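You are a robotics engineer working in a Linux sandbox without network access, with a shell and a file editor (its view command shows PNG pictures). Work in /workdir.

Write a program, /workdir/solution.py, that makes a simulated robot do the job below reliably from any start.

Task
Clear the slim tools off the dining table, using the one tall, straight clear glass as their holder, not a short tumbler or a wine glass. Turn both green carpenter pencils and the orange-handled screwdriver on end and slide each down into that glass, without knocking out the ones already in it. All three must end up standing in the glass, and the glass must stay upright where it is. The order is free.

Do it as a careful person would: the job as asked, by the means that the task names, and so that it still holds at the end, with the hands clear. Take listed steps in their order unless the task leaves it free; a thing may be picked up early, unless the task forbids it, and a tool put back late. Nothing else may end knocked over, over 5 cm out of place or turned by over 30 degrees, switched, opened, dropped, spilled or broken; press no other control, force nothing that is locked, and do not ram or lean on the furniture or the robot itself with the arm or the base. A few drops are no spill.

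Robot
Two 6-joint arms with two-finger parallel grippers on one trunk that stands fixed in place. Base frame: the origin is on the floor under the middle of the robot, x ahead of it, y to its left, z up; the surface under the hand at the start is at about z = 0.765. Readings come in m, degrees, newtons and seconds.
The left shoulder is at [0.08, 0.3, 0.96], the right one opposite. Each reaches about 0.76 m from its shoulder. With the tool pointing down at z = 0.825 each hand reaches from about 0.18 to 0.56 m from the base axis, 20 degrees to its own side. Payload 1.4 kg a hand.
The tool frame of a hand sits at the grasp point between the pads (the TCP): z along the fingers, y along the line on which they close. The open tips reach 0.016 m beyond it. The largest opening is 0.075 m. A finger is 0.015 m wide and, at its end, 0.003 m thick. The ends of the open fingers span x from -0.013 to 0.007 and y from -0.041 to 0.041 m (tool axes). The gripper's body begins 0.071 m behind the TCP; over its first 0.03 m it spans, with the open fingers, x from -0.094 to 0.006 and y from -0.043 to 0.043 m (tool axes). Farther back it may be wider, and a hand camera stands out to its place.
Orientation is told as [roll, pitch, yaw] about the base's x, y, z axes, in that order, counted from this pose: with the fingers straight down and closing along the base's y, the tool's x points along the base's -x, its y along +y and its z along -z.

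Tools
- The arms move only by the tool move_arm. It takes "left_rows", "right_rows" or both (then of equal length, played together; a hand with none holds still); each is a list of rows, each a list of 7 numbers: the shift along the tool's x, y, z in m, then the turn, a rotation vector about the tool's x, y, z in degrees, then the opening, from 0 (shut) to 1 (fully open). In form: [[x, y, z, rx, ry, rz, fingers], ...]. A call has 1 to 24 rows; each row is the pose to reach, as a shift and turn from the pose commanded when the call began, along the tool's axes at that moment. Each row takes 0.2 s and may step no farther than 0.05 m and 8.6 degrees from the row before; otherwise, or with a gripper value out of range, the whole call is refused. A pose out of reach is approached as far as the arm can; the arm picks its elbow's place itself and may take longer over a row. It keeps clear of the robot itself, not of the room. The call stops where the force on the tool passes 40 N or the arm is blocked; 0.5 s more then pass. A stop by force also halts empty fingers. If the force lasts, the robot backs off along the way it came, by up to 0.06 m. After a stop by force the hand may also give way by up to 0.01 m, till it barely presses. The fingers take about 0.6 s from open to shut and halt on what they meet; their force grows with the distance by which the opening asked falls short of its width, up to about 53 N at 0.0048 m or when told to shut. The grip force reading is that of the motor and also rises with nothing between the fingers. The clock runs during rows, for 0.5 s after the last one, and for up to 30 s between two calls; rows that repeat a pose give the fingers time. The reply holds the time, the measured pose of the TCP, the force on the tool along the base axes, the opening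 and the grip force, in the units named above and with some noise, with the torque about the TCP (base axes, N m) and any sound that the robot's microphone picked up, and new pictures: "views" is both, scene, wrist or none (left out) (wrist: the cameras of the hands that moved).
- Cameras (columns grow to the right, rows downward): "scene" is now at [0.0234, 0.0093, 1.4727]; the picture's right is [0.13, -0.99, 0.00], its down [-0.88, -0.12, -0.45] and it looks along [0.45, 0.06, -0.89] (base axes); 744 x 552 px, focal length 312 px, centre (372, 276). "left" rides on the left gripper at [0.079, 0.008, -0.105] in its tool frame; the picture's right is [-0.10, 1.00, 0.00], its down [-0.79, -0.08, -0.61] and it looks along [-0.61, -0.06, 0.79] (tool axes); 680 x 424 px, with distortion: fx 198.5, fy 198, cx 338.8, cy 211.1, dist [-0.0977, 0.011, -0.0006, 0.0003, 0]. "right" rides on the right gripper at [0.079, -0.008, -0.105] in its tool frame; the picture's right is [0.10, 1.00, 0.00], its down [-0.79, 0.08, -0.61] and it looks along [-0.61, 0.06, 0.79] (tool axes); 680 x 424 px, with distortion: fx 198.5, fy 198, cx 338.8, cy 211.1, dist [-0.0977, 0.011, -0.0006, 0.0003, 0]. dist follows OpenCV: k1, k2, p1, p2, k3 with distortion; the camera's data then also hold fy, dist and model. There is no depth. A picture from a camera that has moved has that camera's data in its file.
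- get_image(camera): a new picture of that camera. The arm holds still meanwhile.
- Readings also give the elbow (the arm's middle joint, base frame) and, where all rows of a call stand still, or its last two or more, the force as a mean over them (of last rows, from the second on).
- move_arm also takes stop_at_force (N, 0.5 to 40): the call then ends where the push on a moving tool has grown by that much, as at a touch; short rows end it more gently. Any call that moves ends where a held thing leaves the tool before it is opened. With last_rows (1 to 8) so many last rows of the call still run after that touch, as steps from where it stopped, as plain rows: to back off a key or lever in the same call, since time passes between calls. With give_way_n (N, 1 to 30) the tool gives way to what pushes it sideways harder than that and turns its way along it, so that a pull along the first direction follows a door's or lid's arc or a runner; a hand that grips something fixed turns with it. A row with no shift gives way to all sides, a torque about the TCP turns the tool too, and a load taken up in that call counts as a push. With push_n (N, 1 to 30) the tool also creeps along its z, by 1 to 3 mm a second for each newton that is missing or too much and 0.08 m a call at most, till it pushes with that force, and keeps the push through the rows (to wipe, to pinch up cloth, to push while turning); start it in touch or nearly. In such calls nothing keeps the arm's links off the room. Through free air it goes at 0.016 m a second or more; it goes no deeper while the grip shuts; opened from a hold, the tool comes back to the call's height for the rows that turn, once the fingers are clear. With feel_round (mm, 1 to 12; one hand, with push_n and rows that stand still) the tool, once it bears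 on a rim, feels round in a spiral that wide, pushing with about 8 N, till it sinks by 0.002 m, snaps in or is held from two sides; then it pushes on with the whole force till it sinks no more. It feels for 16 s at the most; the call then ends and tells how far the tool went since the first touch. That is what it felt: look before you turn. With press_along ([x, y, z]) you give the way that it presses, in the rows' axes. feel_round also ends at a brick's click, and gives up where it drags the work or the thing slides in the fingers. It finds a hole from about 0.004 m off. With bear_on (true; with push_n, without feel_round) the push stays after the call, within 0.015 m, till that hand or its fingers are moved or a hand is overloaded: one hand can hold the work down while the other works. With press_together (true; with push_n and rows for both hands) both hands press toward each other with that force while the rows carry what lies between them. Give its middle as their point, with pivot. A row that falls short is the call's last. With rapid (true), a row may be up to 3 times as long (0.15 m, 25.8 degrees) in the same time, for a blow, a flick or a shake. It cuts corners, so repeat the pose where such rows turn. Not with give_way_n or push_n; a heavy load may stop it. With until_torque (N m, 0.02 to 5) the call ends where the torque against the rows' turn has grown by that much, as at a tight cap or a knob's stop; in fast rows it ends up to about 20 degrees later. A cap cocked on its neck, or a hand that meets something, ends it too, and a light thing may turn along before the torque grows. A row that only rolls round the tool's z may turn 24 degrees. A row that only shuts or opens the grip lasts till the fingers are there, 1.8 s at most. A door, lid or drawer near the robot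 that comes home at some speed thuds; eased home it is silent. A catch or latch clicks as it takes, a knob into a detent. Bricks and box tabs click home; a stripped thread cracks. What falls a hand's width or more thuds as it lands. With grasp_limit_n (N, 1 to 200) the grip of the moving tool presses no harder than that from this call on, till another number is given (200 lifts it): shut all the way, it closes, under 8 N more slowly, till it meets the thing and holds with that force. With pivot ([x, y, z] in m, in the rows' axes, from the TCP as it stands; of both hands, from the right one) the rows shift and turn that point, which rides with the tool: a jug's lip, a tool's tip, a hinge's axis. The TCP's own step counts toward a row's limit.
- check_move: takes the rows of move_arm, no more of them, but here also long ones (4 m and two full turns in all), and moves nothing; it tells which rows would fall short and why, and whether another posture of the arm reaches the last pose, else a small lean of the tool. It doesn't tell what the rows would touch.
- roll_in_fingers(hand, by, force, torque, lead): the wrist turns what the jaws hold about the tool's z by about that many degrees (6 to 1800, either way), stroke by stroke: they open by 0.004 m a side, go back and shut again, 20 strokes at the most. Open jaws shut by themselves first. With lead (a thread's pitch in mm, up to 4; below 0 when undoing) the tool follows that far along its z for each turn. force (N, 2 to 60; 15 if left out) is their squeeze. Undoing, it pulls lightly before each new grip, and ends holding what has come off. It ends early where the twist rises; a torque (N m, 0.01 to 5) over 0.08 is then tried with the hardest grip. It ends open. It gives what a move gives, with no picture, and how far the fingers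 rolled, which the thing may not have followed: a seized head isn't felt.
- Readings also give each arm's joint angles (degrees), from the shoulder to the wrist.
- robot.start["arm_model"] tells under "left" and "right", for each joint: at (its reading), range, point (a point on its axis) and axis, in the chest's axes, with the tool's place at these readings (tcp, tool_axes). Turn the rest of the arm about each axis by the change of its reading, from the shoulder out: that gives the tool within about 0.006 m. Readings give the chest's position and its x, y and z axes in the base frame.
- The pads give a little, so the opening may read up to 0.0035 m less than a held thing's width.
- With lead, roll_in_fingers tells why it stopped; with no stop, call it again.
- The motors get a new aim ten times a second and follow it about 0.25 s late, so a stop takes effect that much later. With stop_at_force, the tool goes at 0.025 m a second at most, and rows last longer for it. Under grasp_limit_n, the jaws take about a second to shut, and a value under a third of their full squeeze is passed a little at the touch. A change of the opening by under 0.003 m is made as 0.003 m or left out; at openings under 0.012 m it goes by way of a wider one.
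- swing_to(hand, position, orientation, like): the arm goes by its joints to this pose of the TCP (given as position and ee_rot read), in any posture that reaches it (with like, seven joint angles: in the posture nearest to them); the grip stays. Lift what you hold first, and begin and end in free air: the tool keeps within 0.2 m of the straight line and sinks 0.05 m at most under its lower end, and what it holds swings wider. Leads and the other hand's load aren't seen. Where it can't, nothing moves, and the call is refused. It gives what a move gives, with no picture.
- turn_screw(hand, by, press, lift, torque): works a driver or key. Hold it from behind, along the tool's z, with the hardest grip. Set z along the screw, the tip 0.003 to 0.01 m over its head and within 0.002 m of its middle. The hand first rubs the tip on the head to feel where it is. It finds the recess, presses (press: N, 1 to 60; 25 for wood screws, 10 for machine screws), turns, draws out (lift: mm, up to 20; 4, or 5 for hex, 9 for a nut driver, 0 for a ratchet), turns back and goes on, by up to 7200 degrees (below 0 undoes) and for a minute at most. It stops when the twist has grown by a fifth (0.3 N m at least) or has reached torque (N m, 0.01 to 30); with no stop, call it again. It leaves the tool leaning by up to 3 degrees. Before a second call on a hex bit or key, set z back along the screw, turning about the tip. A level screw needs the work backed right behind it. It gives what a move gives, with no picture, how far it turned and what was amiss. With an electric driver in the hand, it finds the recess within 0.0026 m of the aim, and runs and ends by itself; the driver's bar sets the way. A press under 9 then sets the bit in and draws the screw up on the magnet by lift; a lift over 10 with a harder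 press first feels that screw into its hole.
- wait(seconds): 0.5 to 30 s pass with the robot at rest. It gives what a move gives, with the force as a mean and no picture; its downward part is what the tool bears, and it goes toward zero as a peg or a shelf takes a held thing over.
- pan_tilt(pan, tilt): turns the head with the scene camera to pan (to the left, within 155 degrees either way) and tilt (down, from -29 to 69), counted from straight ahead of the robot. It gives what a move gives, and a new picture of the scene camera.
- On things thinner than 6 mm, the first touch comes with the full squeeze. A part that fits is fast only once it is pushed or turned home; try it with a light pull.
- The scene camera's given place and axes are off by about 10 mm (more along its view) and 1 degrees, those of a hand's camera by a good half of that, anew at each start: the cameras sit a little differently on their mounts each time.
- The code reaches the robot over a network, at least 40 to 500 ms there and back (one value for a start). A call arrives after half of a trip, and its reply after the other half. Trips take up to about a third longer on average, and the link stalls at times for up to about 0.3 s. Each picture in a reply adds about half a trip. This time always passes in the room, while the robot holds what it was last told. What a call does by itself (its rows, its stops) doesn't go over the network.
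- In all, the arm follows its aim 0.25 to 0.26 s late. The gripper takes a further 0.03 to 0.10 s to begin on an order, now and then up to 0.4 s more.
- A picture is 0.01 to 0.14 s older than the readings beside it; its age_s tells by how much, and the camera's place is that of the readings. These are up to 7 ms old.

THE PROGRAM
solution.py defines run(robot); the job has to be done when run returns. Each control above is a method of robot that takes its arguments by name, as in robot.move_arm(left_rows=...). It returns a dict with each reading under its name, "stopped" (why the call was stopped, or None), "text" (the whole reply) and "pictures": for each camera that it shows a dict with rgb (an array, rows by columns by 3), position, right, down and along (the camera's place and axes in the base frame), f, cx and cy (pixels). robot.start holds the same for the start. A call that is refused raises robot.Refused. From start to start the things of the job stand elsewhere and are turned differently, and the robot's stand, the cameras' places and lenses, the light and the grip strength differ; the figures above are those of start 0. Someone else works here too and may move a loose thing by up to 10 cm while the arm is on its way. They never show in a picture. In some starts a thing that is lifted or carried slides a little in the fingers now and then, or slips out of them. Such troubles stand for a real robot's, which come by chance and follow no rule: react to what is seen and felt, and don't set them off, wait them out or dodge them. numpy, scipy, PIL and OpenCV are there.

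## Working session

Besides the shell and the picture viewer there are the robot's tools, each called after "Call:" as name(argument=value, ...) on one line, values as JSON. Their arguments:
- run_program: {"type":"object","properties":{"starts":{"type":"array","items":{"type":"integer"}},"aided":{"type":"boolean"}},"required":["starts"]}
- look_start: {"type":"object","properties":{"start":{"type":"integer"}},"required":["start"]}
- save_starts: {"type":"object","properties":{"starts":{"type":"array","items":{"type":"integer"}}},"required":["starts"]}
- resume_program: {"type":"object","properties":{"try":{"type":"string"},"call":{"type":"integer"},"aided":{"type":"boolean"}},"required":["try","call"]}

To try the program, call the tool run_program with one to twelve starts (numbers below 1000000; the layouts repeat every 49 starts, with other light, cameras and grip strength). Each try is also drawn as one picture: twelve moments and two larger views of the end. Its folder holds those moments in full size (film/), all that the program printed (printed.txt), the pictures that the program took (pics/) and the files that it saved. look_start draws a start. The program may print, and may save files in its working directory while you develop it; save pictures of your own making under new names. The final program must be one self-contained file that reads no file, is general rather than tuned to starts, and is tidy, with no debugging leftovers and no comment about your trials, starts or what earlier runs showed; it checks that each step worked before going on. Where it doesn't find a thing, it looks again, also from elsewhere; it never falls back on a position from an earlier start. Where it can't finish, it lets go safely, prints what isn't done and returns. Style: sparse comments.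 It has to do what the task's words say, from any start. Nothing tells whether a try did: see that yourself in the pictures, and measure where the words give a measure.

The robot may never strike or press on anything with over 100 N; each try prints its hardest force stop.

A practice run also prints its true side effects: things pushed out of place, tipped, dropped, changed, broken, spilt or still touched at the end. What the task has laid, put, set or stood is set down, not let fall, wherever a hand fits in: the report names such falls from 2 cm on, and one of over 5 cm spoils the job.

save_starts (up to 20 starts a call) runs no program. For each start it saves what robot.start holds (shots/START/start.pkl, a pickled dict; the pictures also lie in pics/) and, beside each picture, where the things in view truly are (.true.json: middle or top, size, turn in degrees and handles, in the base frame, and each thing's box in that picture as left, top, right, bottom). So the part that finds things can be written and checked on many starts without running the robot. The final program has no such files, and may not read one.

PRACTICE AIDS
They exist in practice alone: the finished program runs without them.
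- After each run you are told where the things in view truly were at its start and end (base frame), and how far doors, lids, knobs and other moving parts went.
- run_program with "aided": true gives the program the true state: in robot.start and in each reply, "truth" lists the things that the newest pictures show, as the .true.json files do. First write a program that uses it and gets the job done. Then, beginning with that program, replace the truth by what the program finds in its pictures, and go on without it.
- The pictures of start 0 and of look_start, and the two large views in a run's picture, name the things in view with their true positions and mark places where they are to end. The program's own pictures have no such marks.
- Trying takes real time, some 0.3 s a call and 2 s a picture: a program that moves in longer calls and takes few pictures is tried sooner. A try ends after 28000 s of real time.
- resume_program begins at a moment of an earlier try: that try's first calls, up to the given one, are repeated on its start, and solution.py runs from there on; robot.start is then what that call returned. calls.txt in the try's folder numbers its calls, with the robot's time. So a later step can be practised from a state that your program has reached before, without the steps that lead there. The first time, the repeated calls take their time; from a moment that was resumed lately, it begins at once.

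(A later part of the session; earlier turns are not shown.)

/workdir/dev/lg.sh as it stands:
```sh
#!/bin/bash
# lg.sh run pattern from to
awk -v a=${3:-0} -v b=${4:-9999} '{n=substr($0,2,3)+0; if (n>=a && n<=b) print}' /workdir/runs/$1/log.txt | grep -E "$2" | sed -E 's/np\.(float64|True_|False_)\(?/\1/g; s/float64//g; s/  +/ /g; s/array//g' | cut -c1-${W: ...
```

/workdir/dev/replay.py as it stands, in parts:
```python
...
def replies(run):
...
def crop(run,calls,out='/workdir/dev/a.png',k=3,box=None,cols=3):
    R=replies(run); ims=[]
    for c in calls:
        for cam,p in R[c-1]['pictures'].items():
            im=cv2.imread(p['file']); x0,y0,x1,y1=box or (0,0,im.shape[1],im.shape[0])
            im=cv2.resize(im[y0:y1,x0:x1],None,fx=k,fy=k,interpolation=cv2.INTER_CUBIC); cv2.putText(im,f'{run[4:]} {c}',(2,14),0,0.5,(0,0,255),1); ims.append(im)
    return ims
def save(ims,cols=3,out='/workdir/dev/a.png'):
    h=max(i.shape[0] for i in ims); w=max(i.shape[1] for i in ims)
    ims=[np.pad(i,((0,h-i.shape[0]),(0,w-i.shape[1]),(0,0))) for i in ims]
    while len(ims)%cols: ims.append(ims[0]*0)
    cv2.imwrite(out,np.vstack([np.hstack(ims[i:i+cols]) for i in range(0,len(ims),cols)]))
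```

View /workdir/dev/a.png

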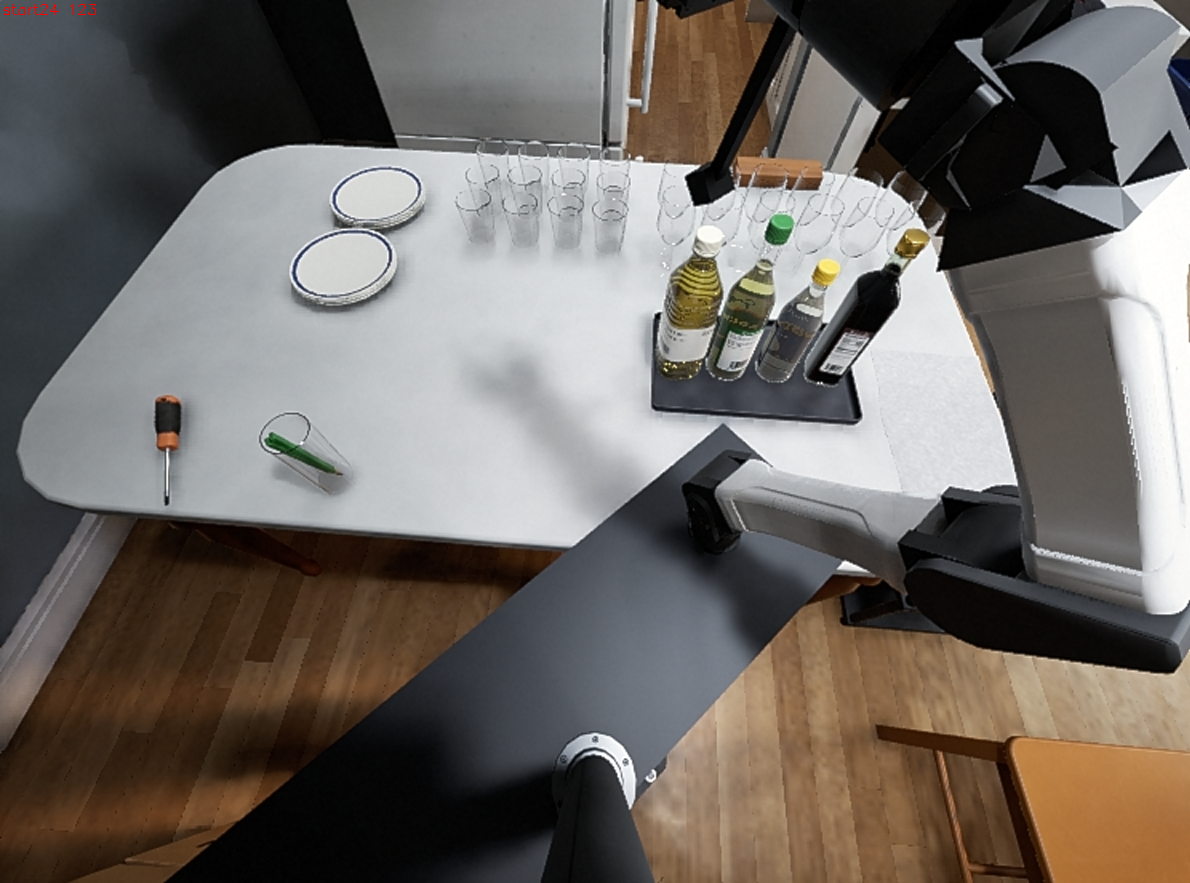

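```bash
cd /workdir; W=210 dev/lg.sh 014_start22 "SETB|RELEASE|PLAN|hold|heading|left the|SOUND" | tail -52
```

```text
[100 226.4] hold [13. 4.5 0.2 29.6 0.2] mid err [-4. -0. -5.] true tilt 90 yaw -1.0 mine tilt 89 yaw -180 [0.518, 0.003, 0.84] 0
[100 226.4] heading 67.5 0.1677
[103 231.1] hold [14. 4.3 0. 29.8 -0. ] mid err [-5. -0. -5.] true tilt 86 yaw -154.0 mine tilt 84 yaw -159 [0.518, 0.003, 0.84] 0
[105 234.8] hold [14. 4.3 0. 29.8 -0. ] mid err [-5. -0. -3.] true tilt 85 yaw -152.0 mine tilt 82 yaw -156 [0.518, 0.003, 0.84] 0
[106 236.0] hold [14. 4.3 0. 29.8 -0. ] mid err [-4. -1. -4.] true tilt 85 yaw -153.0 mine tilt 83 yaw -158 [0.518, 0.003, 0.84] 0
[107 237.2] hold [14. 4.3 0. 29.8 -0. ] mid err [-4. -1. -3.] true tilt 85 yaw -151.0 mine tilt 83 yaw -156 [0.518, 0.003, 0.84] 0
[108 238.4] hold [14. 4.3 0. 29.8 -0. ] mid err [-4. -1. -4.] true tilt 85 yaw -151.0 mine tilt 83 yaw -156 [0.518, 0.003, 0.84] 0
[109 239.7] hold [14. 4.3 0. 29.8 -0. ] mid err [-5. -0. -4.] true tilt 85 yaw -151.0 mine tilt 83 yaw -156 [0.518, 0.003, 0.84] 0
[111 239.7] hold [14.2 3.9 0.1 30.7 -0.5] mid err [-5. 1. -4.] true tilt 85 yaw -151.0 mine tilt 84 yaw -159 [0.518, 0.003, 0.84] 0
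[112 241.7] hold [14.2 3.9 0.1 30.7 -0.5] mid err [-5. 0. -4.] true tilt 84 yaw -148.0 mine tilt 83 yaw -155 [0.518, 0.003, 0.84] 0
[113 242.7] hold [14.2 3.9 0.1 30.7 -0.5] mid err [-4. 0. -3.] true tilt 84 yaw -149.0 mine tilt 82 yaw -156 [0.518, 0.003, 0.84] 0
[114 243.7] hold [14.2 3.9 0.1 30.7 -0.5] mid err [-4. -1. -3.] true tilt 84 yaw -150.0 mine tilt 82 yaw -156 [0.518, 0.003, 0.84] 0
[115 244.9] hold [14.2 3.9 0.1 30.7 -0.5] mid err [-5. -0. -4.] true tilt 84 yaw -149.0 mine tilt 83 yaw -156 [0.518, 0.003, 0.84] 0
[116 246.1] hold [14.2 3.9 0.1 30.7 -0.5] mid err [-5. -0. -5.] true tilt 84 yaw -150.0 mine tilt 83 yaw -157 [0.518, 0.003, 0.84] 0
[117 247.1] hold [14.2 3.9 0.1 30.7 -0.5] mid err [-4. -1. -4.] true tilt 84 yaw -149.0 mine tilt 83 yaw -155 [0.518, 0.003, 0.84] 0
[118 248.2] hold [14.2 3.9 0.1 30.7 -0.5] mid err [-6. -0. -5.] true tilt 84 yaw -150.0 mine tilt 82 yaw -157 [0.518, 0.003, 0.84] 0
[118 248.2] RELEASE at 8.6891
[129 275.6] PLAN screwdriver 3 Plan(cost=0.4048203494732393), hand='left', grip=Grip(at=0.05, side=1, tilt=25, lean=0, skew=0, cost=0.0), target=None)
[132 287.1] PLAN screwdriver 3 Plan(cost=0.40105065319379996), hand='left', grip=Grip(at=0.05, side=1, tilt=25, lean=0, skew=0, cost=0.0), target=None)
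[139 297.6] hold [48.4 -4.2 0. 25.5 0. ] mid err [-5. 5. 0.] true tilt 0 yaw -126.0 mine tilt 0 yaw -124 [0.518, 0.003, 0.84] 0
[140 299.2] heading -60.0 0.3919
[144 309.2] hold [42. 1.2 0.6 55.5 2.8] mid err [-5. 3. -0.] true tilt 115 yaw -56.0 mine tilt 62 yaw -56 [0.518, 0.003, 0.84] 0
[144 309.2] heading -180.0 inf
[144 309.2] SETBACK the screwdriver cannot be brought to the glass as it is held
[145 311.3] heading -180.0 inf
[145 311.3] SETBACK the screwdriver cannot be brought to the glass as it is held
[146 312.5] heading -180.0 inf
[146 312.5] SETBACK the screwdriver cannot be brought to the glass as it is held
[151 323.0] hold [40.8 1. 0.4 57.7 1.4] mid err [-10. 1. -6.] true tilt 14 yaw 65.0 mine tilt 15 yaw 66 [0.518, 0.003, 0.84] 0
[161 345.6] PLAN screwdriver 5 Plan(cost=0.7619117543763807), hand='left', grip=Grip(at=0.05, side=1, tilt=15, lean=0, skew=0, cost=0.3333333333333333), target=None)
[164 355.3] PLAN screwdriver 5 Plan(cost=0.7619252926681489), hand='left', grip=Grip(at=0.05, side=1, tilt=15, lean=0, skew=0, cost=0.3333333333333333), target=None)
[173 368.1] hold [49.2 -9.6 0. 15.1 0. ] mid err [-10. 5. 1.] true tilt 18 yaw 62.0 mine tilt 1 yaw 66 [0.518, 0.003, 0.84] 0
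[174 369.7] heading -60.0 0.4334
[177 375.8] hold [50.3 -5.9 0.5 18.6 1.2] mid err [-4. 2. -1.] true tilt 89 yaw 32.0 mine tilt 88 yaw -54 [0.518, 0.003, 0.84] 0
[177 375.8] heading -60.0 0.1625
[180 378.8] hold [50.6 -6.2 0.7 18.6 1.5] mid err [-3. 2. -3.] true tilt 92 yaw -48.0 mine tilt 86 yaw -81 [0.518, 0.003, 0.84] 0
[182 382.2] hold [50.6 -6.2 0.7 18.6 1.5] mid err [-4. 2. -3.] true tilt 91 yaw -69.0 mine tilt 86 yaw -92 [0.518, 0.003, 0.84] 0
[183 383.3] hold [50.6 -6.2 0.7 18.6 1.5] mid err [-4. 3. -3.] true tilt 92 yaw -67.0 mine tilt 86 yaw -89 [0.518, 0.003, 0.84] 0
[184 384.5] hold [50.6 -6.2 0.7 18.6 1.5] mid err [-4. 3. -3.] true tilt 92 yaw -62.0 mine tilt 86 yaw -86 [0.518, 0.003, 0.84] 0
[185 385.5] hold [50.6 -6.2 0.7 18.6 1.5] mid err [-4. 2. -4.] true tilt 92 yaw -79.0 mine tilt 86 yaw -95 [0.518, 0.003, 0.84] 0
[186 386.5] hold [50.6 -6.2 0.7 18.6 1.5] mid err [-4. 3. -4.] true tilt 92 yaw -66.0 mine tilt 86 yaw -88 [0.518, 0.003, 0.84] 0
[188 386.5] hold [49.5 -4.4 0.1 11.6 3. ] mid err [-6. 6. -2.] true tilt 92 yaw -66.0 mine tilt 87 yaw 123 [0.518, 0.003, 0.84] 0
[189 389.8] hold [49.5 -4.4 0.1 11.6 3. ] mid err [-4. 8. -2.] true tilt 98 yaw -73.0 mine tilt 86 yaw -88 [0.518, 0.003, 0.84] 0
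[190 391.0] hold [49.5 -4.4 0.1 11.6 3. ] mid err [-4. 7. -2.] true tilt 99 yaw -74.0 mine tilt 86 yaw -88 [0.519, 0.001, 0.841] 2
[191 392.0] hold [49.5 -4.4 0.1 11.6 3. ] mid err [-5. 6. -2.] true tilt 98 yaw -76.0 mine tilt 86 yaw -90 [0.516, 0.001, 0.84] 0
[192 393.0] hold [49.5 -4.4 0.1 11.6 3. ] mid err [-6. 6. -3.] true tilt 99 yaw -77.0 mine tilt 86 yaw -94 [0.516, 0.001, 0.84] 0
[193 394.2] hold [49.5 -4.4 0.1 11.6 3. ] mid err [-5. 5. -3.] true tilt 98 yaw -74.0 mine tilt 86 yaw -87 [0.516, 0.001, 0.84] 0
[194 395.2] hold [49.5 -4.4 0.1 11.6 3. ] mid err [-6. 5. -3.] true tilt 98 yaw -76.0 mine tilt 86 yaw -91 [0.515, 0.0, 0.84] 0
[195 396.4] hold [49.5 -4.4 0.1 11.6 3. ] mid err [-6. 5. -4.] true tilt 99 yaw -77.0 mine tilt 86 yaw -91 [0.516, -0.002, 0.84] 0
[196 397.5] hold [49.5 -4.4 0.1 11.6 3. ] mid err [-6. 5. -4.] true tilt 99 yaw -73.0 mine tilt 86 yaw -84 [0.516, -0.005, 0.84] 0
[197 398.5] hold [49.5 -4.4 0.1 11.6 3. ] mid err [-4. 7. -4.] true tilt 99 yaw -74.0 mine tilt 86 yaw -83 [0.516, -0.005, 0.84] 0
[197 398.5] RELEASE at -4.9137
```

```bash
cd /workdir; W=220 dev/lg.sh 014_start22 "." 172 200 | grep -v "route\|fingert" | cut -c1-200; cat > /tmp/c1.py <<'E'
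import sys; sys.path.insert(0,'/workdir/dev')
from replay import *
save(crop('014_start22',[179,187],k=1.5,box=(140,0,540,300))+crop('014_start22',[180,188],k=3,box=(280,130,480,280)),cols=2)
E
OMP_NUM_THREADS=1 python3 /tmp/c1.py
```

```text
[172 366.5] move l [0.387 0.091 0.782] lag [ 1.6 -0.6 10. ] q [-45. 42. 8. 41. 14. 71.] w 0.0606 F [0.4, 0.0, 5.4] 
[172 366.5] touch 0.009 5.6366
[173 368.1] move l [0.386 0.091 0.783] lag [ 0.6 -0.3 10.3] q [-45. 42. 8. 42. 15. 70.] w 0.0325 F [0.5, -1.3, 5.1] 
[173 368.1] hold [49.2 -9.6 0. 15.1 0. ] mid err [-10. 5. 1.] true tilt 18 yaw 62.0 mine tilt 1 yaw 66 [0.518, 0.003, 0.84] 0
[174 369.7] move l [0.385 0.092 0.838] lag [-2.8 2.9 -9.8] q [-45. 36. 5. 52. 15. 70.] w 0.0325 F [-0.3, 0.1, -4.4] 
[174 369.7] heading -60.0 0.4334
[175 375.8] move l [0.477 0.053 1.111] lag [ -2.7 3.2 -10.7] q [-19. 4. 12. 1. -40. 15.] w 0.0325 F [-3.7, 1.7, -3.5] 
[177 375.8] rim scene 0.6861 [-0. 0. 0.] 0.0
[177 375.8] blade scene 0.0829 62 True
[177 375.8] blade scene 0.2415 68 True
[177 375.8] held scene [ True True] [[1.0, -9.0, -5.0], [2.0, -12.0, 9.0]]
[177 375.8] blade left 0.066 24 True
[177 375.8] blade left 0.2125 49 False
[177 375.8] held left [ True False] [[2.0, 1.0, 3.0], [4.0, 1.0, 36.0]]
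[177 375.8] fit line [2.3)]
[177 375.8] fit line [0.8)]
[177 375.8] fit marks 1.3
[177 375.8] fit marks 1.1
[177 375.8] hold [50.3 -5.9 0.5 18.6 1.2] mid err [-4. 2. -1.] true tilt 89 yaw 32.0 mine tilt 88 yaw -54 [0.518, 0.003, 0.84] 0
[177 375.8] look both (True, True) | glass [-7. 8.]
[177 375.8] heading -60.0 0.1625
[177 375.8] entry [ -8. -15.] [-9. -5.] 3.453
[178 378.8] move l [0.495 0.01 1.122] lag [-3. 2.6 -9.2] q [-23. 10. 5. -2. -38. 10.] w 0.0325 F [-4.9, 2.6, -4.2] 
[180 378.8] rim scene 0.6864 [-0. 0. 0.] 0.0
[180 378.8] blade scene 0.0822 65 True
[180 378.8] blade scene 0.3 74 True
[180 378.8] held scene [ True False] [[0.0, -0.0, -5.0], [-0.0, 1.0, 3.0]]
[180 378.8] blade left 0.0628 23 False
[180 378.8] blade left 0.2375 56 False
[180 378.8] held left [ True False] [[1.0, 1.0, 2.0], [1.0, 2.0, 28.0]]
[180 378.8] fit line [0.0)]
[180 378.8] fit line [0.3)]
[180 378.8] fit marks 0.7
[180 378.8] fit marks 0.5
[180 378.8] hold [50.6 -6.2 0.7 18.6 1.5] mid err [-3. 2. -3.] true tilt 92 yaw -48.0 mine tilt 86 yaw -81 [0.518, 0.003, 0.84] 0
[180 378.8] look both (True, True) | glass [-7. 8.]
[181 381.0] move l [0.496 0.01 1.107] lag [-2.4 1.1 -0.5] q [-23. 11. 7. -4. -38. 9.] w 0.0325 F [0.7, 0.8, 0.6] 
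[182 382.2] move l [0.497 0.009 1.089] lag [-1.7 1.4 -4.5] q [-23. 12. 10. -8. -37. 9.] w 0.0325 F [1.5, -0.6, 0.9] 
[182 382.2] down 0.917 -4.069
[182 382.2] hold [50.6 -6.2 0.7 18.6 1.5] mid err [-4. 2. -3.] true tilt 91 yaw -69.0 mine tilt 86 yaw -92 [0.518, 0.003, 0.84] 0
[183 383.3] move l [0.495 0.008 1.084] lag [-1.4 2. -2. ] q [-23. 12. 12. -10. -38. 9.] w 0.0325 F [-0.5, -0.4, 1.6] 
[183 383.3] down 0.905 2.8315
[183 383.3] hold [50.6 -6.2 0.7 18.6 1.5] mid err [-4. 3. -3.] true tilt 92 yaw -67.0 mine tilt 86 yaw -89 [0.518, 0.003, 0.84] 0
[184 384.5] move l [0.497 0.008 1.07 ] lag [-2.3 1.4 -0.9] q [-23. 12. 14. -13. -37. 9.] w 0.0325 F [-1.2, 0.1, 0.3] 
[184 384.5] down 0.893 0.8498
[184 384.5] hold [50.6 -6.2 0.7 18.6 1.5] mid err [-4. 3. -3.] true tilt 92 yaw -62.0 mine tilt 86 yaw -86 [0.518, 0.003, 0.84] 0
[185 385.5] move l [0.497 0.007 1.055] lag [-1.9 2.2 -2.7] q [-23. 13. 16. -15. -37. 9.] w 0.0325 F [0.1, 0.4, 2.0] 
[185 385.5] down 0.881 -1.7783
[185 385.5] hold [50.6 -6.2 0.7 18.6 1.5] mid err [-4. 2. -4.] true tilt 92 yaw -79.0 mine tilt 86 yaw -95 [0.518, 0.003, 0.84] 0
[186 386.5] move l [0.496 0.006 1.047] lag [-2.3 2.5 -1.4] q [-24. 14. 18. -18. -37. 9.] w 0.0325 F [-0.3, 0.2, 1.5] 
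[186 386.5] down 0.869 1.4234
[186 386.5] hold [50.6 -6.2 0.7 18.6 1.5] mid err [-4. 3. -4.] true tilt 92 yaw -66.0 mine tilt 86 yaw -88 [0.518, 0.003, 0.84] 0
[188 386.5] rim scene 0.62 [-0. 0. 0.] 0.0
[188 386.5] rim left 0.4465 [-5. 7.5 0. ] 1.5224
[188 386.5] blade scene 0.0828 65 True
[188 386.5] blade scene 0.2765 93 False
[188 386.5] held scene [ True False] [[0.0, -1.0, -6.0], [-2.0, 18.0, -16.0]]
[188 386.5] blade left 0.086 53 False
[188 386.5] blade left 0.2369 55 False
[188 386.5] held left [ True False] [[0.0, 0.0, 3.0], [2.0, 3.0, 30.0]]
[188 386.5] fit line [10.4)]
[188 386.5] fit line [1.0)]
[188 386.5] fit marks 0.6
[188 386.5] fit marks 0.5
[188 386.5] hold [49.5 -4.4 0.1 11.6 3. ] mid err [-6. 6. -2.] true tilt 92 yaw -66.0 mine tilt 87 yaw 123 [0.518, 0.003, 0.84] 0
[188 386.5] look both (True, True) | glass [-7. 8.]
[189 389.8] move l [0.493 0.009 1.03 ] lag [-2.8 0.2 -3.5] q [-22. 16. 27. -36. -39. 3.] w 0.0325 F [0.5, -0.4, 1.7] 
[189 389.8] down 0.857 -1.7244
[189 389.8] hold [49.5 -4.4 0.1 11.6 3. ] mid err [-4. 8. -2.] true tilt 98 yaw -73.0 mine tilt 86 yaw -88 [0.518, 0.003, 0.84] 0
[190 391.0] move l [0.495 0.008 1.02 ] lag [-1.9 0.7 -3.3] q [-22. 17. 28. -40. -39. 2.] w 0.0325 F [0.6, 0.5, 0.8] 
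[190 391.0] down 0.845 0.1878
[190 391.0] hold [49.5 -4.4 0.1 11.6 3. ] mid err [-4. 7. -2.] true tilt 99 yaw -74.0 mine tilt 86 yaw -88 [0.519, 0.001, 0.841] 2
[191 392.0] move l [0.494 0.006 1.006] lag [-1.7 1.8 -4.7] q [-23. 19. 29. -42. -39. 2.] w 0.0325 F [-0.2, 0.4, 0.0] 
[191 392.0] down 0.833 -1.4917
[191 392.0] hold [49.5 -4.4 0.1 11.6 3. ] mid err [-5. 6. -2.] true tilt 98 yaw -76.0 mine tilt 86 yaw -90 [0.516, 0.001, 0.84] 0
[192 393.0] move l [0.494 0.007 0.996] lag [-1.6 2.4 -4.4] q [-23. 20. 30. -44. -39. 2.] w 0.0325 F [0.3, 0.6, 1.3] 
[192 393.0] down 0.821 0.3126
[192 393.0] hold [49.5 -4.4 0.1 11.6 3. ] mid err [-6. 6. -3.] true tilt 99 yaw -77.0 mine tilt 86 yaw -94 [0.516, 0.001, 0.84] 0
[193 394.2] move l [0.496 0.006 0.983] lag [-0.3 3.3 -5.4] q [-23. 22. 31. -47. -38. 3.] w 0.0325 F [0.7, 0.3, 1.6] 
[193 394.2] down 0.809 -1.0707
[193 394.2] hold [49.5 -4.4 0.1 11.6 3. ] mid err [-5. 5. -3.] true tilt 98 yaw -74.0 mine tilt 86 yaw -87 [0.516, 0.001, 0.84] 0
[194 395.2] move l [0.494 0.005 0.973] lag [ 0.9 4.8 -5.3] q [-23. 23. 32. -49. -38. 2.] w 0.0325 F [0.2, 1.3, 1.3] 
[194 395.2] down 0.797 0.2232
[194 395.2] hold [49.5 -4.4 0.1 11.6 3. ] mid err [-6. 5. -3.] true tilt 98 yaw -76.0 mine tilt 86 yaw -91 [0.515, 0.0, 0.84] 0
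[195 396.4] move l [0.495 0.004 0.959] lag [ 1.6 5.3 -7.4] q [-23. 26. 32. -53. -38. 2.] w 0.0325 F [0.6, 1.5, 2.5] 
[195 396.4] down 0.785 -2.1156
[195 396.4] hold [49.5 -4.4 0.1 11.6 3. ] mid err [-6. 5. -4.] true tilt 99 yaw -77.0 mine tilt 86 yaw -91 [0.516, -0.002, 0.84] 0
[196 397.5] move l [0.494 0.001 0.951] lag [ 0.1 2.7 -5.4] q [-23. 27. 32. -55. -38. 2.] w 0.0325 F [0.5, 1.2, 2.1] 
[196 397.5] down 0.773 1.8933
[196 397.5] hold [49.5 -4.4 0.1 11.6 3. ] mid err [-6. 5. -4.] true tilt 99 yaw -73.0 mine tilt 86 yaw -84 [0.516, -0.005, 0.84] 0
[197 398.5] move l [0.495 0.003 0.948] lag [-0.3 1.2 -3. ] q [-23. 28. 33. -56. -38. 2.] w 0.0325 F [0.1, -0.6, 1.9] 
[197 398.5] down 0.7697 2.3204
[197 398.5] hold [49.5 -4.4 0.1 11.6 3. ] mid err [-4. 7. -4.] true tilt 99 yaw -74.0 mine tilt 86 yaw -83 [0.516, -0.005, 0.84] 0
[197 398.5] RELEASE at -4.9137
[198 399.9] move l [0.495 0.002 0.948] lag [-0.6 0.6 -3.4] q [-23. 28. 33. -56. -38. 2.] w 0.0434 F [0.6, 1.0, 0.5] 
[199 401.1] move l [0.496 0.002 0.964] lag [ -1.4 1.7 -10.5] q [-23. 26. 32. -55. -38. 2.] w 0.0434 F [-0.3, 0.9, -3.4] 
[200 402.5] move l [0.496 0.001 0.964] lag [ -1.9 0.9 -10.5] q [-23. 26. 32. -55. -38. 2.] w 0.0749 F [0.3, 0.7, -2.8] 
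```

View /workdir/dev/a.png

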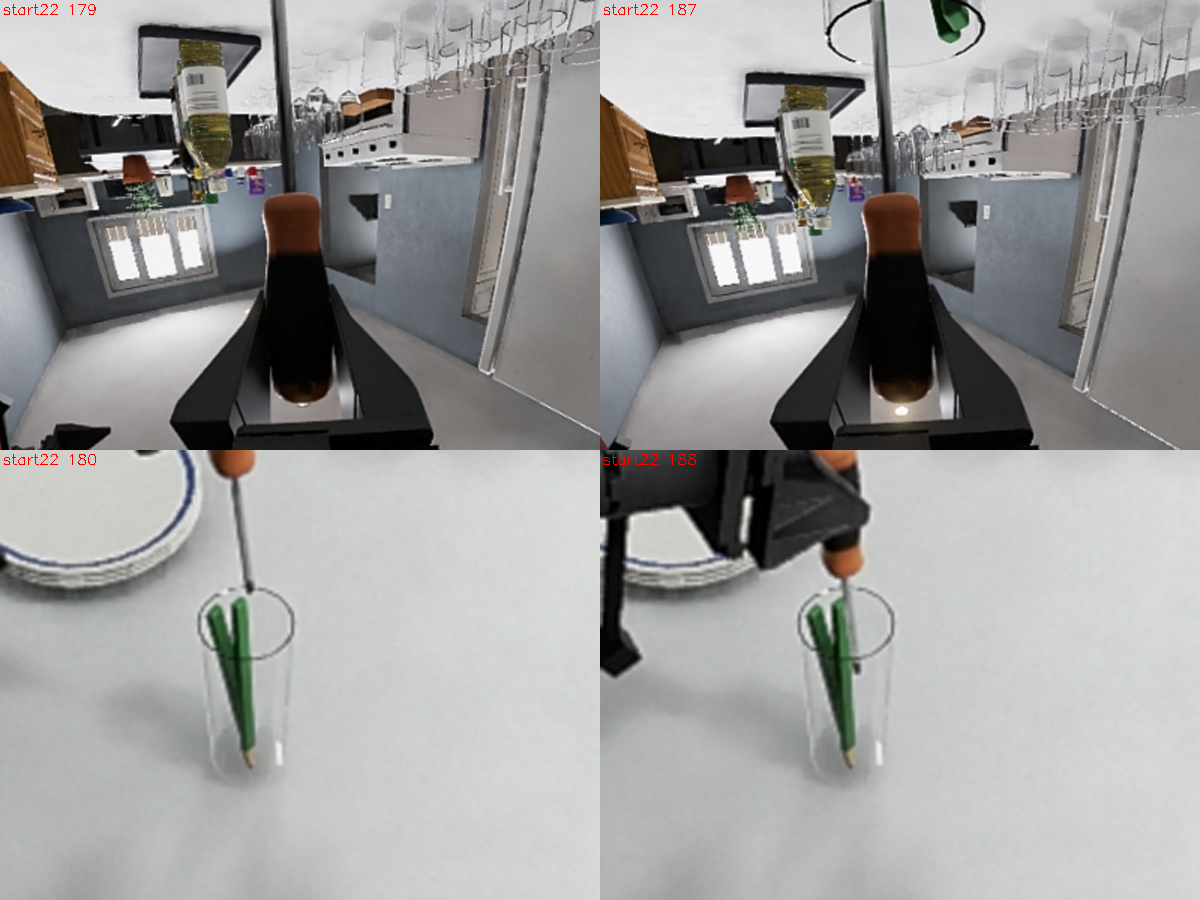

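```bash
cd /workdir; cat > /tmp/tt.py <<'E'
import sys; sys.path.insert(0,'/workdir/dev')
from replay import *
run,name,a,b=sys.argv[1],sys.argv[2],int(sys.argv[3]),int(sys.argv[4])
R=replies(run); last=None
for i in range(a,b+1):
    ts=[(t['centre'],t.get('tilt'),t['yaw']) for t in R[i-1].get('truth',[]) if name in t['name']]
    if ts!=last: print(i,ts,R[i-1].get('left_width'),R[i-1].get('right_width'),R[i-1].get('stopped'))
    last=ts
E
cp /tmp/tt.py dev/tt.py; python3 dev/tt.py 014_start22 screwdriver 138 176; W=200 dev/lg.sh 014_start26 "SETB|RELEASE|PLAN|entry|heading|standing|SOUND" 
```

```text
138 [([0.33, 0.358, 0.78], 0, -125.0)] 0.0611 0.0746 None
139 [([0.33, 0.357, 0.78], 0, -126.0)] 0.0328 0.0746 None
140 [([0.332, 0.359, 0.833], 1, -126.0)] 0.0328 0.0746 None
141 [([0.398, 0.24, 0.888], 68, -141.0)] 0.0338 0.0746 None
142 [([0.506, 0.037, 1.034], 115, -56.0)] 0.0338 0.0746 None
145 [([0.506, 0.037, 1.035], 115, -56.0)] 0.0338 0.0746 None
147 [([0.506, 0.036, 1.035], 115, -57.0)] 0.0338 0.0746 None
148 [([0.467, 0.137, 0.946], 70, 65.0)] 0.0338 0.0746 None
149 [([0.411, 0.145, 0.821], 14, 65.0)] 0.0335 0.0746 None
152 [([0.41, 0.153, 0.788], 10, 65.0)] 0.0335 0.0746 None
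153 [([0.411, 0.153, 0.783], 7, 65.0)] 0.0335 0.0746 None
155 [([0.417, 0.15, 0.78], 22, 64.0)] 0.0603 0.0746 None
173 [([0.416, 0.15, 0.781], 18, 62.0)] 0.0325 0.0746 None
174 [([0.416, 0.15, 0.834], 18, 62.0)] 0.0325 0.0746 None
175 [([0.486, 0.057, 1.042], 89, 32.0)] 0.0325 0.0746 None
[ 9 30.6] PLAN pencil 1 Plan(cost=0.9842548774718682), hand='right', grip=Grip(at=0.017, side=1, tilt=20, lean=0, skew=0, cost=0.4), target=None)
[ 13 41.6] PLAN pencil 1 Plan(cost=0.9876324326320994), hand='right', grip=Grip(at=0.017, side=1, tilt=20, lean=0, skew=0, cost=0.4), target=None)
[ 16 48.2] PLAN pencil 1 Plan(cost=0.9882382279983569), hand='right', grip=Grip(at=0.017, side=1, tilt=20, lean=0, skew=0, cost=0.4), target=None)
[ 24 62.2] heading 60.0 0.803
[ 27 68.7] heading 60.0 0.1651
[ 27 68.7] entry [-3. -4.] [5. 9.] 0.7917
[ 46 92.7] RELEASE at 4.4556
[ 52 104.9] standing 20.3309 [-3. -3.] [15. 21.]
[ 57 121.1] PLAN pencil 2 Plan(cost=3.2402500487287202), hand='right', grip=Grip(at=0.065, side=1, tilt=-20, lean=0, skew=0, cost=0.3333333333333333), target=(([ 0.36 , -0.471 , 0.7685]), ([0., 1., 0.
[ 60 137.1] PLAN pencil 2 Plan(cost=3.2413131855966215), hand='right', grip=Grip(at=0.065, side=1, tilt=-20, lean=0, skew=0, cost=0.3333333333333333), target=(([ 0.36 , -0.471 , 0.7685]), ([0., 1., 0.
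[ 62 145.1] PLAN pencil 2 Plan(cost=3.2406617270978284), hand='right', grip=Grip(at=0.065, side=1, tilt=-20, lean=0, skew=0, cost=0.3333333333333333), target=(([ 0.36 , -0.431 , 0.7685]), ([0., 1., 0.
[ 64 153.2] PLAN pencil 2 Plan(cost=4.668836520080021), hand='right', grip=Grip(at=0.113, side=-1, tilt=28, lean=0, skew=0, cost=2), target=None)
[ 73 171.8] SETBACK the right arm was stopped: stopped in row 6 (right hand): the held thing left the tool; the commanded pose is now the measured one
[ 80 190.5] PLAN pencil 4 Plan(cost=3.172353901075514), hand='right', grip=Grip(at=0.012, side=1, tilt=0, lean=0, skew=0, cost=1.6), target=None)
[ 83 201.6] PLAN pencil 4 Plan(cost=3.220115806388028), hand='right', grip=Grip(at=0.012, side=1, tilt=0, lean=0, skew=0, cost=1.6), target=None)
[ 92 214.9] heading 67.5 1.1506
[ 96 224.9] heading 67.5 0.6451
[ 96 224.9] entry [ 10. -13.] [10. 1.] 2.2044
[114 244.3] RELEASE at 12.1307
[120 257.2] standing 20.9703 [-6. -0.] [18. 15.]
[120 257.2] standing 14.788 [-0. 18.] [ 9. 21.]
[125 273.6] PLAN screwdriver 3 Plan(cost=3.1493384977585794), hand='right', grip=Grip(at=0.05, side=1, tilt=25, lean=-12, skew=0, cost=0.8), target=None)
[129 285.1] PLAN screwdriver 3 Plan(cost=2.9417357651541405), hand='right', grip=Grip(at=0.05, side=1, tilt=25, lean=-12, skew=0, cost=0.8), target=None)
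[137 298.3] heading 60.0 0.566
[141 306.8] heading 52.5 0.16
[141 306.8] entry [ -2. -17.] [-6. -8.] 1.7393
[148 317.1] RELEASE at 155.5588
[149 318.6] SETBACK the screwdriver did not slide down
[150 319.9] heading 52.5 0.2006
[153 322.5] heading 52.5 0.163
[153 322.5] entry [-10. -13.] [-10. 1.] 2.328
[160 333.3] RELEASE at 149.5714
[161 335.0] SETBACK the screwdriver did not slide down
[162 336.3] heading 60.0 0.24
[165 339.2] heading 52.5 0.1779
[165 339.2] entry [ -2. -17.] [ 4. -9.] 2.4759
[172 351.8] RELEASE at 163.9157
[173 353.4] SETBACK the screwdriver did not slide down
[181 370.1] SETBACK the right arm was stopped: it fell short
[196 400.3] PLAN screwdriver 5 Plan(cost=0.4526037469459843), hand='right', grip=Grip(at=0.05, side=1, tilt=25, lean=0, skew=0, cost=0.0), target=None)
[200 411.8] PLAN screwdriver 5 Plan(cost=0.4510527042372636), hand='right', grip=Grip(at=0.05, side=1, tilt=25, lean=0, skew=0, cost=0.0), target=None)
[208 425.4] heading 45.0 0.4483
[212 432.9] heading 45.0 0.1725
[212 432.9] entry [ -4. -16.] [-7. -7.] 1.6967
[217 441.3] SETBACK the right arm was stopped: it fell short
[219 444.4] heading 52.5 0.2237
[222 447.3] heading 45.0 0.1839
[222 447.3] entry [ -4. -16.] [ 3. -10.] 2.2249
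[244 476.4] RELEASE at -2.2027
```

```bash
cd /workdir; W=200 dev/lg.sh 014_start26 "move|down|hold|SETB" 141 182 | cut -c1-190;  W=200 dev/lg.sh 014_start26 "move|down|SETB" 212 244 | cut -c1-190; cat src/p1_kin.py | head -75
```

```text
[141 306.8] hold [47.4 19.5 -0.8 29.8 -3.3] mid err [ -1. -16. -4.] true tilt 91 yaw -38.0 mine tilt 86 yaw 22 [0.578, -0.059, 0.84] 0
[142 310.2] move r [ 0.546 -0.064 1.135] lag [-1.5 -7.7 16.2] q [ 18. 25. -32. 39. 32. -24.] w 0.0306 F [-3.4, -1.6, -4.1] 
[144 310.2] hold [47.3 19.1 -1.2 29.9 -3.1] mid err [ 2. -15. -5.] true tilt 86 yaw -93.0 mine tilt 86 yaw -76 [0.578, -0.059, 0.84] 0
[145 313.1] move r [ 0.544 -0.067 1.122] lag [-0.8 -4.6 5.8] q [ 18. 23. -26. 36. 32. -24.] w 0.0306 F [4.9, 0.6, 0.9] 
[146 314.6] move r [ 0.545 -0.068 1.113] lag [-0.2 -4.4 7.6] q [ 18. 22. -22. 33. 32. -25.] w 0.0306 F [4.7, 2.1, 2.3] 
[146 314.6] down 0.917 11.6364
[147 316.1] move r [ 0.544 -0.067 1.114] lag [-2.9 -6.8 21. ] q [ 18. 22. -22. 32. 32. -24.] w 0.0306 F [-0.5, 0.3, -0.5] 
[147 316.1] down again 0.917 12.4715
[147 316.1] hold [47.3 19.1 -1.2 29.9 -3.1] mid err [ 2. -17. -6.] true tilt 86 yaw -93.0 mine tilt 86 yaw -74 [0.578, -0.059, 0.84] 0
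[148 317.1] move r [ 0.539 -0.069 1.117] lag [-1.8 -6.1 9.1] q [ 18. 22. -24. 35. 32. -24.] w 0.0306 F [-5.2, -0.6, -4.0] 
[149 318.6] move r [ 0.543 -0.065 1.145] lag [-2.9 -7. 16.7] q [ 18. 24. -32. 39. 32. -24.] w 0.0306 F [-5.5, -2.4, -4.4] 
[149 318.6] SETBACK the screwdriver did not slide down
[150 319.9] move r [ 0.543 -0.065 1.145] lag [-2.9 -7. 16.7] q [ 18. 24. -32. 39. 32. -24.] w 0.0306 F [-5.2, -2.6, -5.4] 
[151 322.5] move r [ 0.521 -0.121 1.136] lag [ 0.3 -4.9 10.3] q [ 10. 16. -19. 38. 41. -26.] w 0.0306 F [5.6, 0.8, 2.4] 
[153 322.5] hold [47.6 18.4 -2. 27.5 -1.6] mid err [ -4. -15. 2.] true tilt 86 yaw -120.0 mine tilt 88 yaw -168 [0.578, -0.059, 0.84] 0
[154 326.1] move r [ 0.549 -0.049 1.135] lag [-1.1 -8.3 16.5] q [ 20. 27. -35. 40. 29. -24.] w 0.0306 F [-6.4, -1.5, -5.6] 
[156 326.1] hold [46.4 18. -2.2 26.7 -2.2] mid err [ -3. -16. -1.] true tilt 85 yaw -90.0 mine tilt 83 yaw -94 [0.578, -0.059, 0.84] 0
[157 329.1] move r [ 0.547 -0.051 1.121] lag [ 0.7 -4.4 6.5] q [ 20. 25. -28. 35. 29. -24.] w 0.0306 F [5.6, 1.8, 2.5] 
[158 330.8] move r [ 0.547 -0.053 1.109] lag [-0.2 -4.1 6.6] q [ 20. 24. -24. 32. 30. -24.] w 0.0306 F [4.3, 2.6, 2.8] 
[158 330.8] down 0.917 12.1663
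[159 332.3] move r [ 0.548 -0.053 1.106] lag [-3.6 -4.6 17.2] q [ 20. 23. -23. 31. 30. -24.] w 0.0306 F [0.5, 0.9, 0.6] 
[159 332.3] down again 0.917 9.2093
[159 332.3] hold [46.4 18. -2.2 26.7 -2.2] mid err [ -2. -19. -1.] true tilt 86 yaw -90.0 mine tilt 84 yaw -95 [0.578, -0.059, 0.84] 0
[160 333.3] move r [ 0.544 -0.055 1.106] lag [-2.1 -4.2 5.3] q [ 20. 23. -23. 33. 30. -24.] w 0.0306 F [-2.1, 0.4, -4.2] 
[161 335.0] move r [ 0.547 -0.05 1.141] lag [-2.5 -7.6 16.1] q [ 20. 26. -35. 40. 29. -23.] w 0.0306 F [-2.5, -1.3, -2.4] 
[161 335.0] SETBACK the screwdriver did not slide down
[162 336.3] move r [ 0.547 -0.05 1.141] lag [-2.5 -7.6 16.1] q [ 20. 26. -35. 40. 29. -23.] w 0.0306 F [-1.6, -1.6, -2.2] 
[163 339.2] move r [ 0.533 -0.129 1.128] lag [-2.2 -4.2 12.4] q [ 7. 20. -23. 40. 49. -34.] w 0.0306 F [-7.2, 0.1, -6.7] 
[165 339.2] hold [45.2 17.1 -0.9 28.2 -5.5] mid err [ -3. -15. -0.] true tilt 88 yaw -88.0 mine tilt 86 yaw -8 [0.578, -0.059, 0.84] 0
[166 343.6] move r [ 0.574 -0.071 1.139] lag [-1.5 -7.9 16.1] q [ 15. 40. -58. 53. 36. -22.] w 0.0306 F [-8.1, -2.1, -6.6] 
[168 343.6] hold [46.6 16.2 -1.4 27.1 -3.6] mid err [ -1. -15. 1.] true tilt 83 yaw -141.0 mine tilt 85 yaw -149 [0.578, -0.059, 0.84] 0
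[169 347.6] move r [ 0.569 -0.072 1.138] lag [ 0.9 -7.2 12.1] q [ 16. 30. -40. 41. 35. -22.] w 0.0306 F [6.6, 1.5, 5.1] 
[170 349.4] move r [ 0.571 -0.071 1.105] lag [ 0.2 -7.2 8.8] q [ 16. 30. -32. 36. 35. -22.] w 0.0306 F [6.2, 1.5, 1.7] 
[170 349.4] down 0.917 9.3759
[171 350.7] move r [ 0.57 -0.072 1.108] lag [-1.9 -7.7 16.2] q [ 16. 30. -33. 37. 35. -22.] w 0.0306 F [2.9, 0.7, 1.9] 
[171 350.7] down again 0.917 12.0999
[171 350.7] hold [46.6 16.2 -1.4 27.1 -3.6] mid err [ -3. -18. -0.] true tilt 84 yaw -127.0 mine tilt 86 yaw -130 [0.578, -0.059, 0.84] 0
[172 351.8] move r [ 0.566 -0.073 1.12 ] lag [-0.6 -7.3 13.7] q [ 16. 30. -36. 40. 35. -22.] w 0.0306 F [-3.7, -0.9, -3.6] 
[173 353.4] move r [ 0.571 -0.07 1.144] lag [-1. -9. 16.6] q [ 16. 34. -48. 46. 35. -22.] w 0.0306 F [-6.7, -1.3, -5.7] 
[173 353.4] SETBACK the screwdriver did not slide down
[174 354.7] move r [ 0.571 -0.07 1.144] lag [-1. -9. 16.6] q [ 16. 34. -48. 46. 35. -22.] w 0.0306 F [-6.7, -2.1, -5.6] 
[175 361.0] move r [ 0.5 -0.126 1.006] lag [-1.1 -4.8 18.4] q [ 25. 34. -34. 68. 1. -46.] w 0.0295 F [3.7, 1.0, 1.5] 
[176 364.5] move r [ 0.416 -0.117 0.864] lag [-0.8 -2.1 21.4] q [ 41. 46. -15. 72. -20. -74.] w 0.0295 F [0.7, 0.3, 0.0] 
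[178 364.5] hold [48.1 16.3 -1.4 28.5 -2.9] mid err [-10. -10. -3.] true tilt 17 yaw -63.0 mine tilt 4 yaw -65 [0.578, -0.059, 0.84] 0
[179 367.3] move r [ 0.419 -0.121 0.8 ] lag [-2.4 -4. 20.8] q [ 42. 54. -13. 66. -23. -74.] w 0.0295 F [-2.5, -4.2, 1.7] 
[180 368.6] move r [ 0.419 -0.121 0.798] lag [-2. -5.4 37. ] q [ 42. 56. -14. 66. -24. -74.] w 0.0295 F [-3.3, -3.0, 6.4] 
[181 370.1] move r [ 0.42 -0.123 0.798] lag [ 2.1 -1.6 42.2] q [ 42. 56. -14. 66. -25. -74.] w 0.0295 F [2.1, 4.6, 7.9] 
[181 370.1] SETBACK the right arm was stopped: it fell short
[182 371.3] move r [ 0.42 -0.123 0.798] lag [-0.1 -0.4 0.3] q [ 42. 56. -14. 66. -25. -74.] w 0.0295 F [-0.1, 2.8, 6.2] 
[213 437.0] move r [ 0.556 -0.051 1.109] lag [ 1.4 -9.8 -28.4] q [ 22. 22. -21. 27. 20. -21.] w 0.0317 F [-5.6, -2.9, -3.3] 
[216 439.8] move r [ 0.561 -0.051 1.079] lag [ 0.8 -8.1 -28.5] q [ 22. 25. -21. 28. 20. -20.] w 0.0317 F [-5.9, -2.5, -4.1] 
[217 441.3] move r [ 0.56 -0.051 1.067] lag [ 2.6 -6.1 -40.7] q [ 22. 25. -18. 26. 20. -20.] w 0.0317 F [4.6, 2.9, 0.8] 
[217 441.3] SETBACK the right arm was stopped: it fell short
[218 442.5] move r [ 0.56 -0.052 1.067] lag [ 0.4 -0.9 0. ] q [ 22. 25. -18. 26. 20. -20.] w 0.0317 F [4.9, 1.8, 0.6] 
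[219 444.4] move r [ 0.558 -0.053 1.131] lag [-3.6 -2.2 12.3] q [ 22. 27. -35. 40. 20. -20.] w 0.0317 F [-6.2, -2.5, -4.7] 
[220 447.3] move r [ 0.542 -0.107 1.122] lag [-2.9 -1.6 15.8] q [ 13. 19. -20. 34. 36. -28.] w 0.0317 F [-5.7, 0.5, -1.2] 
[223 452.4] move r [ 0.586 -0.057 1.127] lag [-1.5 -4.3 16.8] q [ 19. 40. -57. 51. 25. -18.] w 0.0317 F [-6.9, -2.8, -4.5] 
[226 455.8] move r [ 0.587 -0.056 1.1 ] lag [ 1. -2.7 1.3] q [ 20. 34. -40. 39. 23. -19.] w 0.0317 F [8.4, 2.4, 3.9] 
[227 457.1] move r [ 0.586 -0.057 1.098] lag [ 0.9 -1.6 2.1] q [ 19. 32. -35. 35. 24. -19.] w 0.0317 F [7.2, 2.2, 2.5] 
[227 457.1] down 0.917 1.1667
[228 458.4] move r [ 0.585 -0.057 1.085] lag [ 0.1 -1.1 2.1] q [ 20. 31. -30. 31. 24. -19.] w 0.0317 F [7.0, 2.6, 2.3] 
[228 458.4] down 0.905 -0.4235
[229 459.6] move r [ 0.586 -0.059 1.073] lag [ 0.1 -0.1 2.3] q [ 19. 30. -26. 28. 24. -19.] w 0.0317 F [6.7, 2.5, 0.9] 
[229 459.6] down 0.893 0.3067
[230 460.9] move r [ 0.584 -0.058 1.06 ] lag [ 1. -0.3 1.4] q [ 19. 29. -22. 24. 24. -19.] w 0.0317 F [5.0, 2.5, 0.4] 
[230 460.9] down 0.881 -0.6609
[231 462.2] move r [ 0.584 -0.06 1.049] lag [0.9 0.1 1.9] q [ 19. 29. -18. 21. 24. -19.] w 0.0317 F [5.6, 3.0, 0.4] 
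[231 462.2] down 0.869 0.3202
[234 464.5] move r [ 0.584 -0.06 1.044] lag [-0. 0.1 20. ] q [ 19. 29. -18. 21. 23. -19.] w 0.0317 F [-0.7, -0.3, -0.1] 
[234 464.5] down 0.857 6.7177
[235 465.6] move r [ 0.583 -0.061 1.036] lag [ 1. -0.2 17.8] q [ 19. 29. -18. 22. 23. -20.] w 0.0317 F [-2.6, -0.5, -1.5] 
[235 465.6] down again 0.857 -1.7069
[236 466.9] move r [ 0.583 -0.062 1.024] lag [ 1.6 -0.5 6.1] q [ 19. 29. -15. 19. 23. -20.] w 0.0317 F [4.3, 1.4, 1.6] 
[236 466.9] down 0.845 -0.7476
[237 468.1] move r [ 0.583 -0.062 1.01 ] lag [ 2.2 -0.7 3. ] q [ 19. 29. -12. 16. 23. -19.] w 0.0317 F [4.8, 3.1, 0.5] 
[237 468.1] down 0.833 -3.0371
[238 469.2] move r [ 0.583 -0.061 1.003] lag [2.8 0.4 4.6] q [ 19. 29. -10. 14. 23. -20.] w 0.0317 F [4.0, 2.3, -0.2] 
[238 469.2] down 0.821 1.5537
[239 470.5] move r [ 0.581 -0.063 0.987] lag [2.7 0.5 2.3] q [ 19. 29. -6. 10. 23. -20.] w 0.0317 F [5.6, 1.6, 1.0] 
[239 470.5] down 0.809 -2.3697
[240 471.7] move r [ 0.582 -0.064 0.981] lag [ 3.8 0.4 16.8] q [ 19. 29. -4. 8. 23. -20.] w 0.0317 F [2.4, 1.9, 0.2] 
[240 471.7] down 0.797 4.0138
[241 473.0] move r [ 0.581 -0.065 0.967] lag [ 4. 0.5 18.9] q [ 19. 30. -3. 6. 24. -20.] w 0.0317 F [0.3, 1.0, 1.2] 
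[241 473.0] down 0.785 2.1957
[242 474.3] move r [ 0.581 -0.064 0.955] lag [ 4.8 2.2 20.9] q [ 19. 30. 0. 2. 24. -20.] w 0.0317 F [3.7, 1.9, 1.8] 
[242 474.3] down 0.773 1.6759
[243 475.4] move r [ 0.581 -0.065 0.955] lag [ 6.1 3.1 26.4] q [ 19. 30. 0. 2. 24. -20.] w 0.0317 F [-3.1, -1.0, 1.8] 
[243 475.4] down 0.769 5.168
[244 476.4] move r [ 0.582 -0.065 0.955] lag [ 5.2 2.8 21.8] q [ 19. 30. 0. 2. 24. -20.] w 0.0317 F [-3.7, -0.6, 0.7] 
# Arm model

SIDE = {"left": 1.0, "right": -1.0}
UPPER, FORE, WRIST, HAND, CRANK = 0.264, (0.245, 0.0, 0.06), 0.074, 0.1663, 0.044
LINKS = ((1, (0, 0, UPPER)), (1, FORE), (1, (WRIST, 0, 0)), (2, (0, 0, 0)), (0, (HAND, 0, -CRANK)))
MASSES = ((1.4, (0, 0, 0.132)), (1.0, (0.122, 0, 0.03)), (0.45, (0.037, 0, 0)), (0.35, (0.03, 0, 0)),
          (0.7, (0.076, 0, -0.014)))
TOOL_AXES = np.array([[0.0, 0, 1], [0, 1, 0], [-1, 0, 0]])
LOWEST, HIGHEST = np.radians([[-148, -88, -88, -88, -88, -118], [148, 118, 85, 88, 88, 118]])
FRICTION = np.radians([0.2, 0.55, 0.42, 0.27, 0.32, 0.33])
PARKED = np.radians([0, -40, 0, 25, 0, 0])
WIDEST = 0.075
CAMERA, GAZE = np.array([0.079, 0.0, -0.105]), np.array([-0.5, 0.0, 0.866])
PLATE_LOW, PLATE_HIGH = np.array([-0.07, -0.42, 0.83]), np.array([0.165, 0.42, 0.87])

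# Balls (x, y, z, radius) that cover the links, keyed by their frame in chain().
LINK_BALLS = {
    0: [(0, 0, z, 0.05) for z in (0.13, 0.2, 0.264)],
    1: [(x, 0, 0.06, 0.045) for x in (0.0, 0.06, 0.12, 0.18, 0.245)],
    2: [(WRIST, 0, z, 0.035) for z in (0.0, 0.035, 0.07)],
    5: [(-0.044, 0, -0.16, 0.035), (-0.044, 0, -0.12, 0.035), (0.088, 0, -0.119, 0.027), (0.03, 0, -0.12, 0.015)]
       + [(x, y, -0.082, 0.018) for x in (-0.078, -0.044, -0.01) for y in (-0.027, 0.027)],
}
FINGER_BALLS = np.array([(0, 0.001, 0.01, 0.006), (-0.008, 0.002, -0.004, 0.012), (-0.016, 0.005, -0.028, 0.02),
                         (-0.05, 0.008, -0.05, 0.018), (-0.014, 0.01, -0.056, 0.02), (-0.08, 0.008, -0.062, 0.014)])
LINK_COUNT = sum(map(len, LINK_BALLS.values()))


def joints(hand, reply):
    a, side = reply[hand + "_joint angles"], SIDE[hand]
    return np.radians([-side * a[0], a[1], a[3] - 90, a[4], side * (a[5] - 90), -side * a[6]])


def mount(hand):
    return np.array([0.06, 0.3 * SIDE[hand], 0.96])


def chain(hand, q):
    """Place and axes of each link from the upper arm out; the last is the tool's."""
    axes = turn(2, q[..., 0])
    place = mount(hand) + 0.02 * axes[..., 0]
    frames = []
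    for i, (axis, link) in enumerate(LINKS, 1):
        axes = axes @ turn(axis, q[..., i])
        frames.append((place, axes))
        place = place + axes @ link
    return frames + [(place, axes @ TOOL_AXES)]


def forward(hand, q):
    return chain(hand, q)[-1]


def inverse(hand, place, axes):
    """Joint angles for a tool pose, and their slack to the nearest limit (below 0: out of reach)."""
    wrist = place - CRANK * axes[..., 0] - HAND * axes[..., 2] - mount(hand)
    swing = np.arctan2(wrist[..., 1], wrist[..., 0])
    rest = turn(2, -swing) @ axes @ TOOL_AXES.T
    pitch = np.arctan2(-rest[..., 2, 0], rest[..., 0, 0])
    x = np.hypot(wrist[..., 0], wrist[..., 1]) - 0.02 - WRIST * np.cos(pitch)
    z = wrist[..., 2] + WRIST * np.sin(pitch)
    fore = np.linalg.norm(FORE)
    cosine = np.clip((x * x + z * z - UPPER ** 2 - fore ** 2) / (2 * UPPER * fore), -1, 1)
    bend = np.arccos(cosine)
    shoulder = np.arctan2(x, z) - np.arctan2(fore * np.sin(bend), UPPER + fore * cosine)
    elbow = bend - np.arctan2(FORE[0], FORE[2])
    q = vector(swing, shoulder, elbow, (pitch - shoulder - elbow + np.pi) % (2 * np.pi) - np.pi,
               np.arcsin(np.clip(rest[..., 1, 0], -1, 1)), np.arctan2(-rest[..., 1, 2], rest[..., 1, 1]))
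    return q, np.minimum(np.minimum(q - LOWEST, HIGHEST - q).min(-1), (bend - 0.15) / 2)


def gravity(hand, q):
    """Torque of the arm's weight on each joint."""
    frames = chain(hand, q)
    torque = np.zeros(np.shape(q))
```

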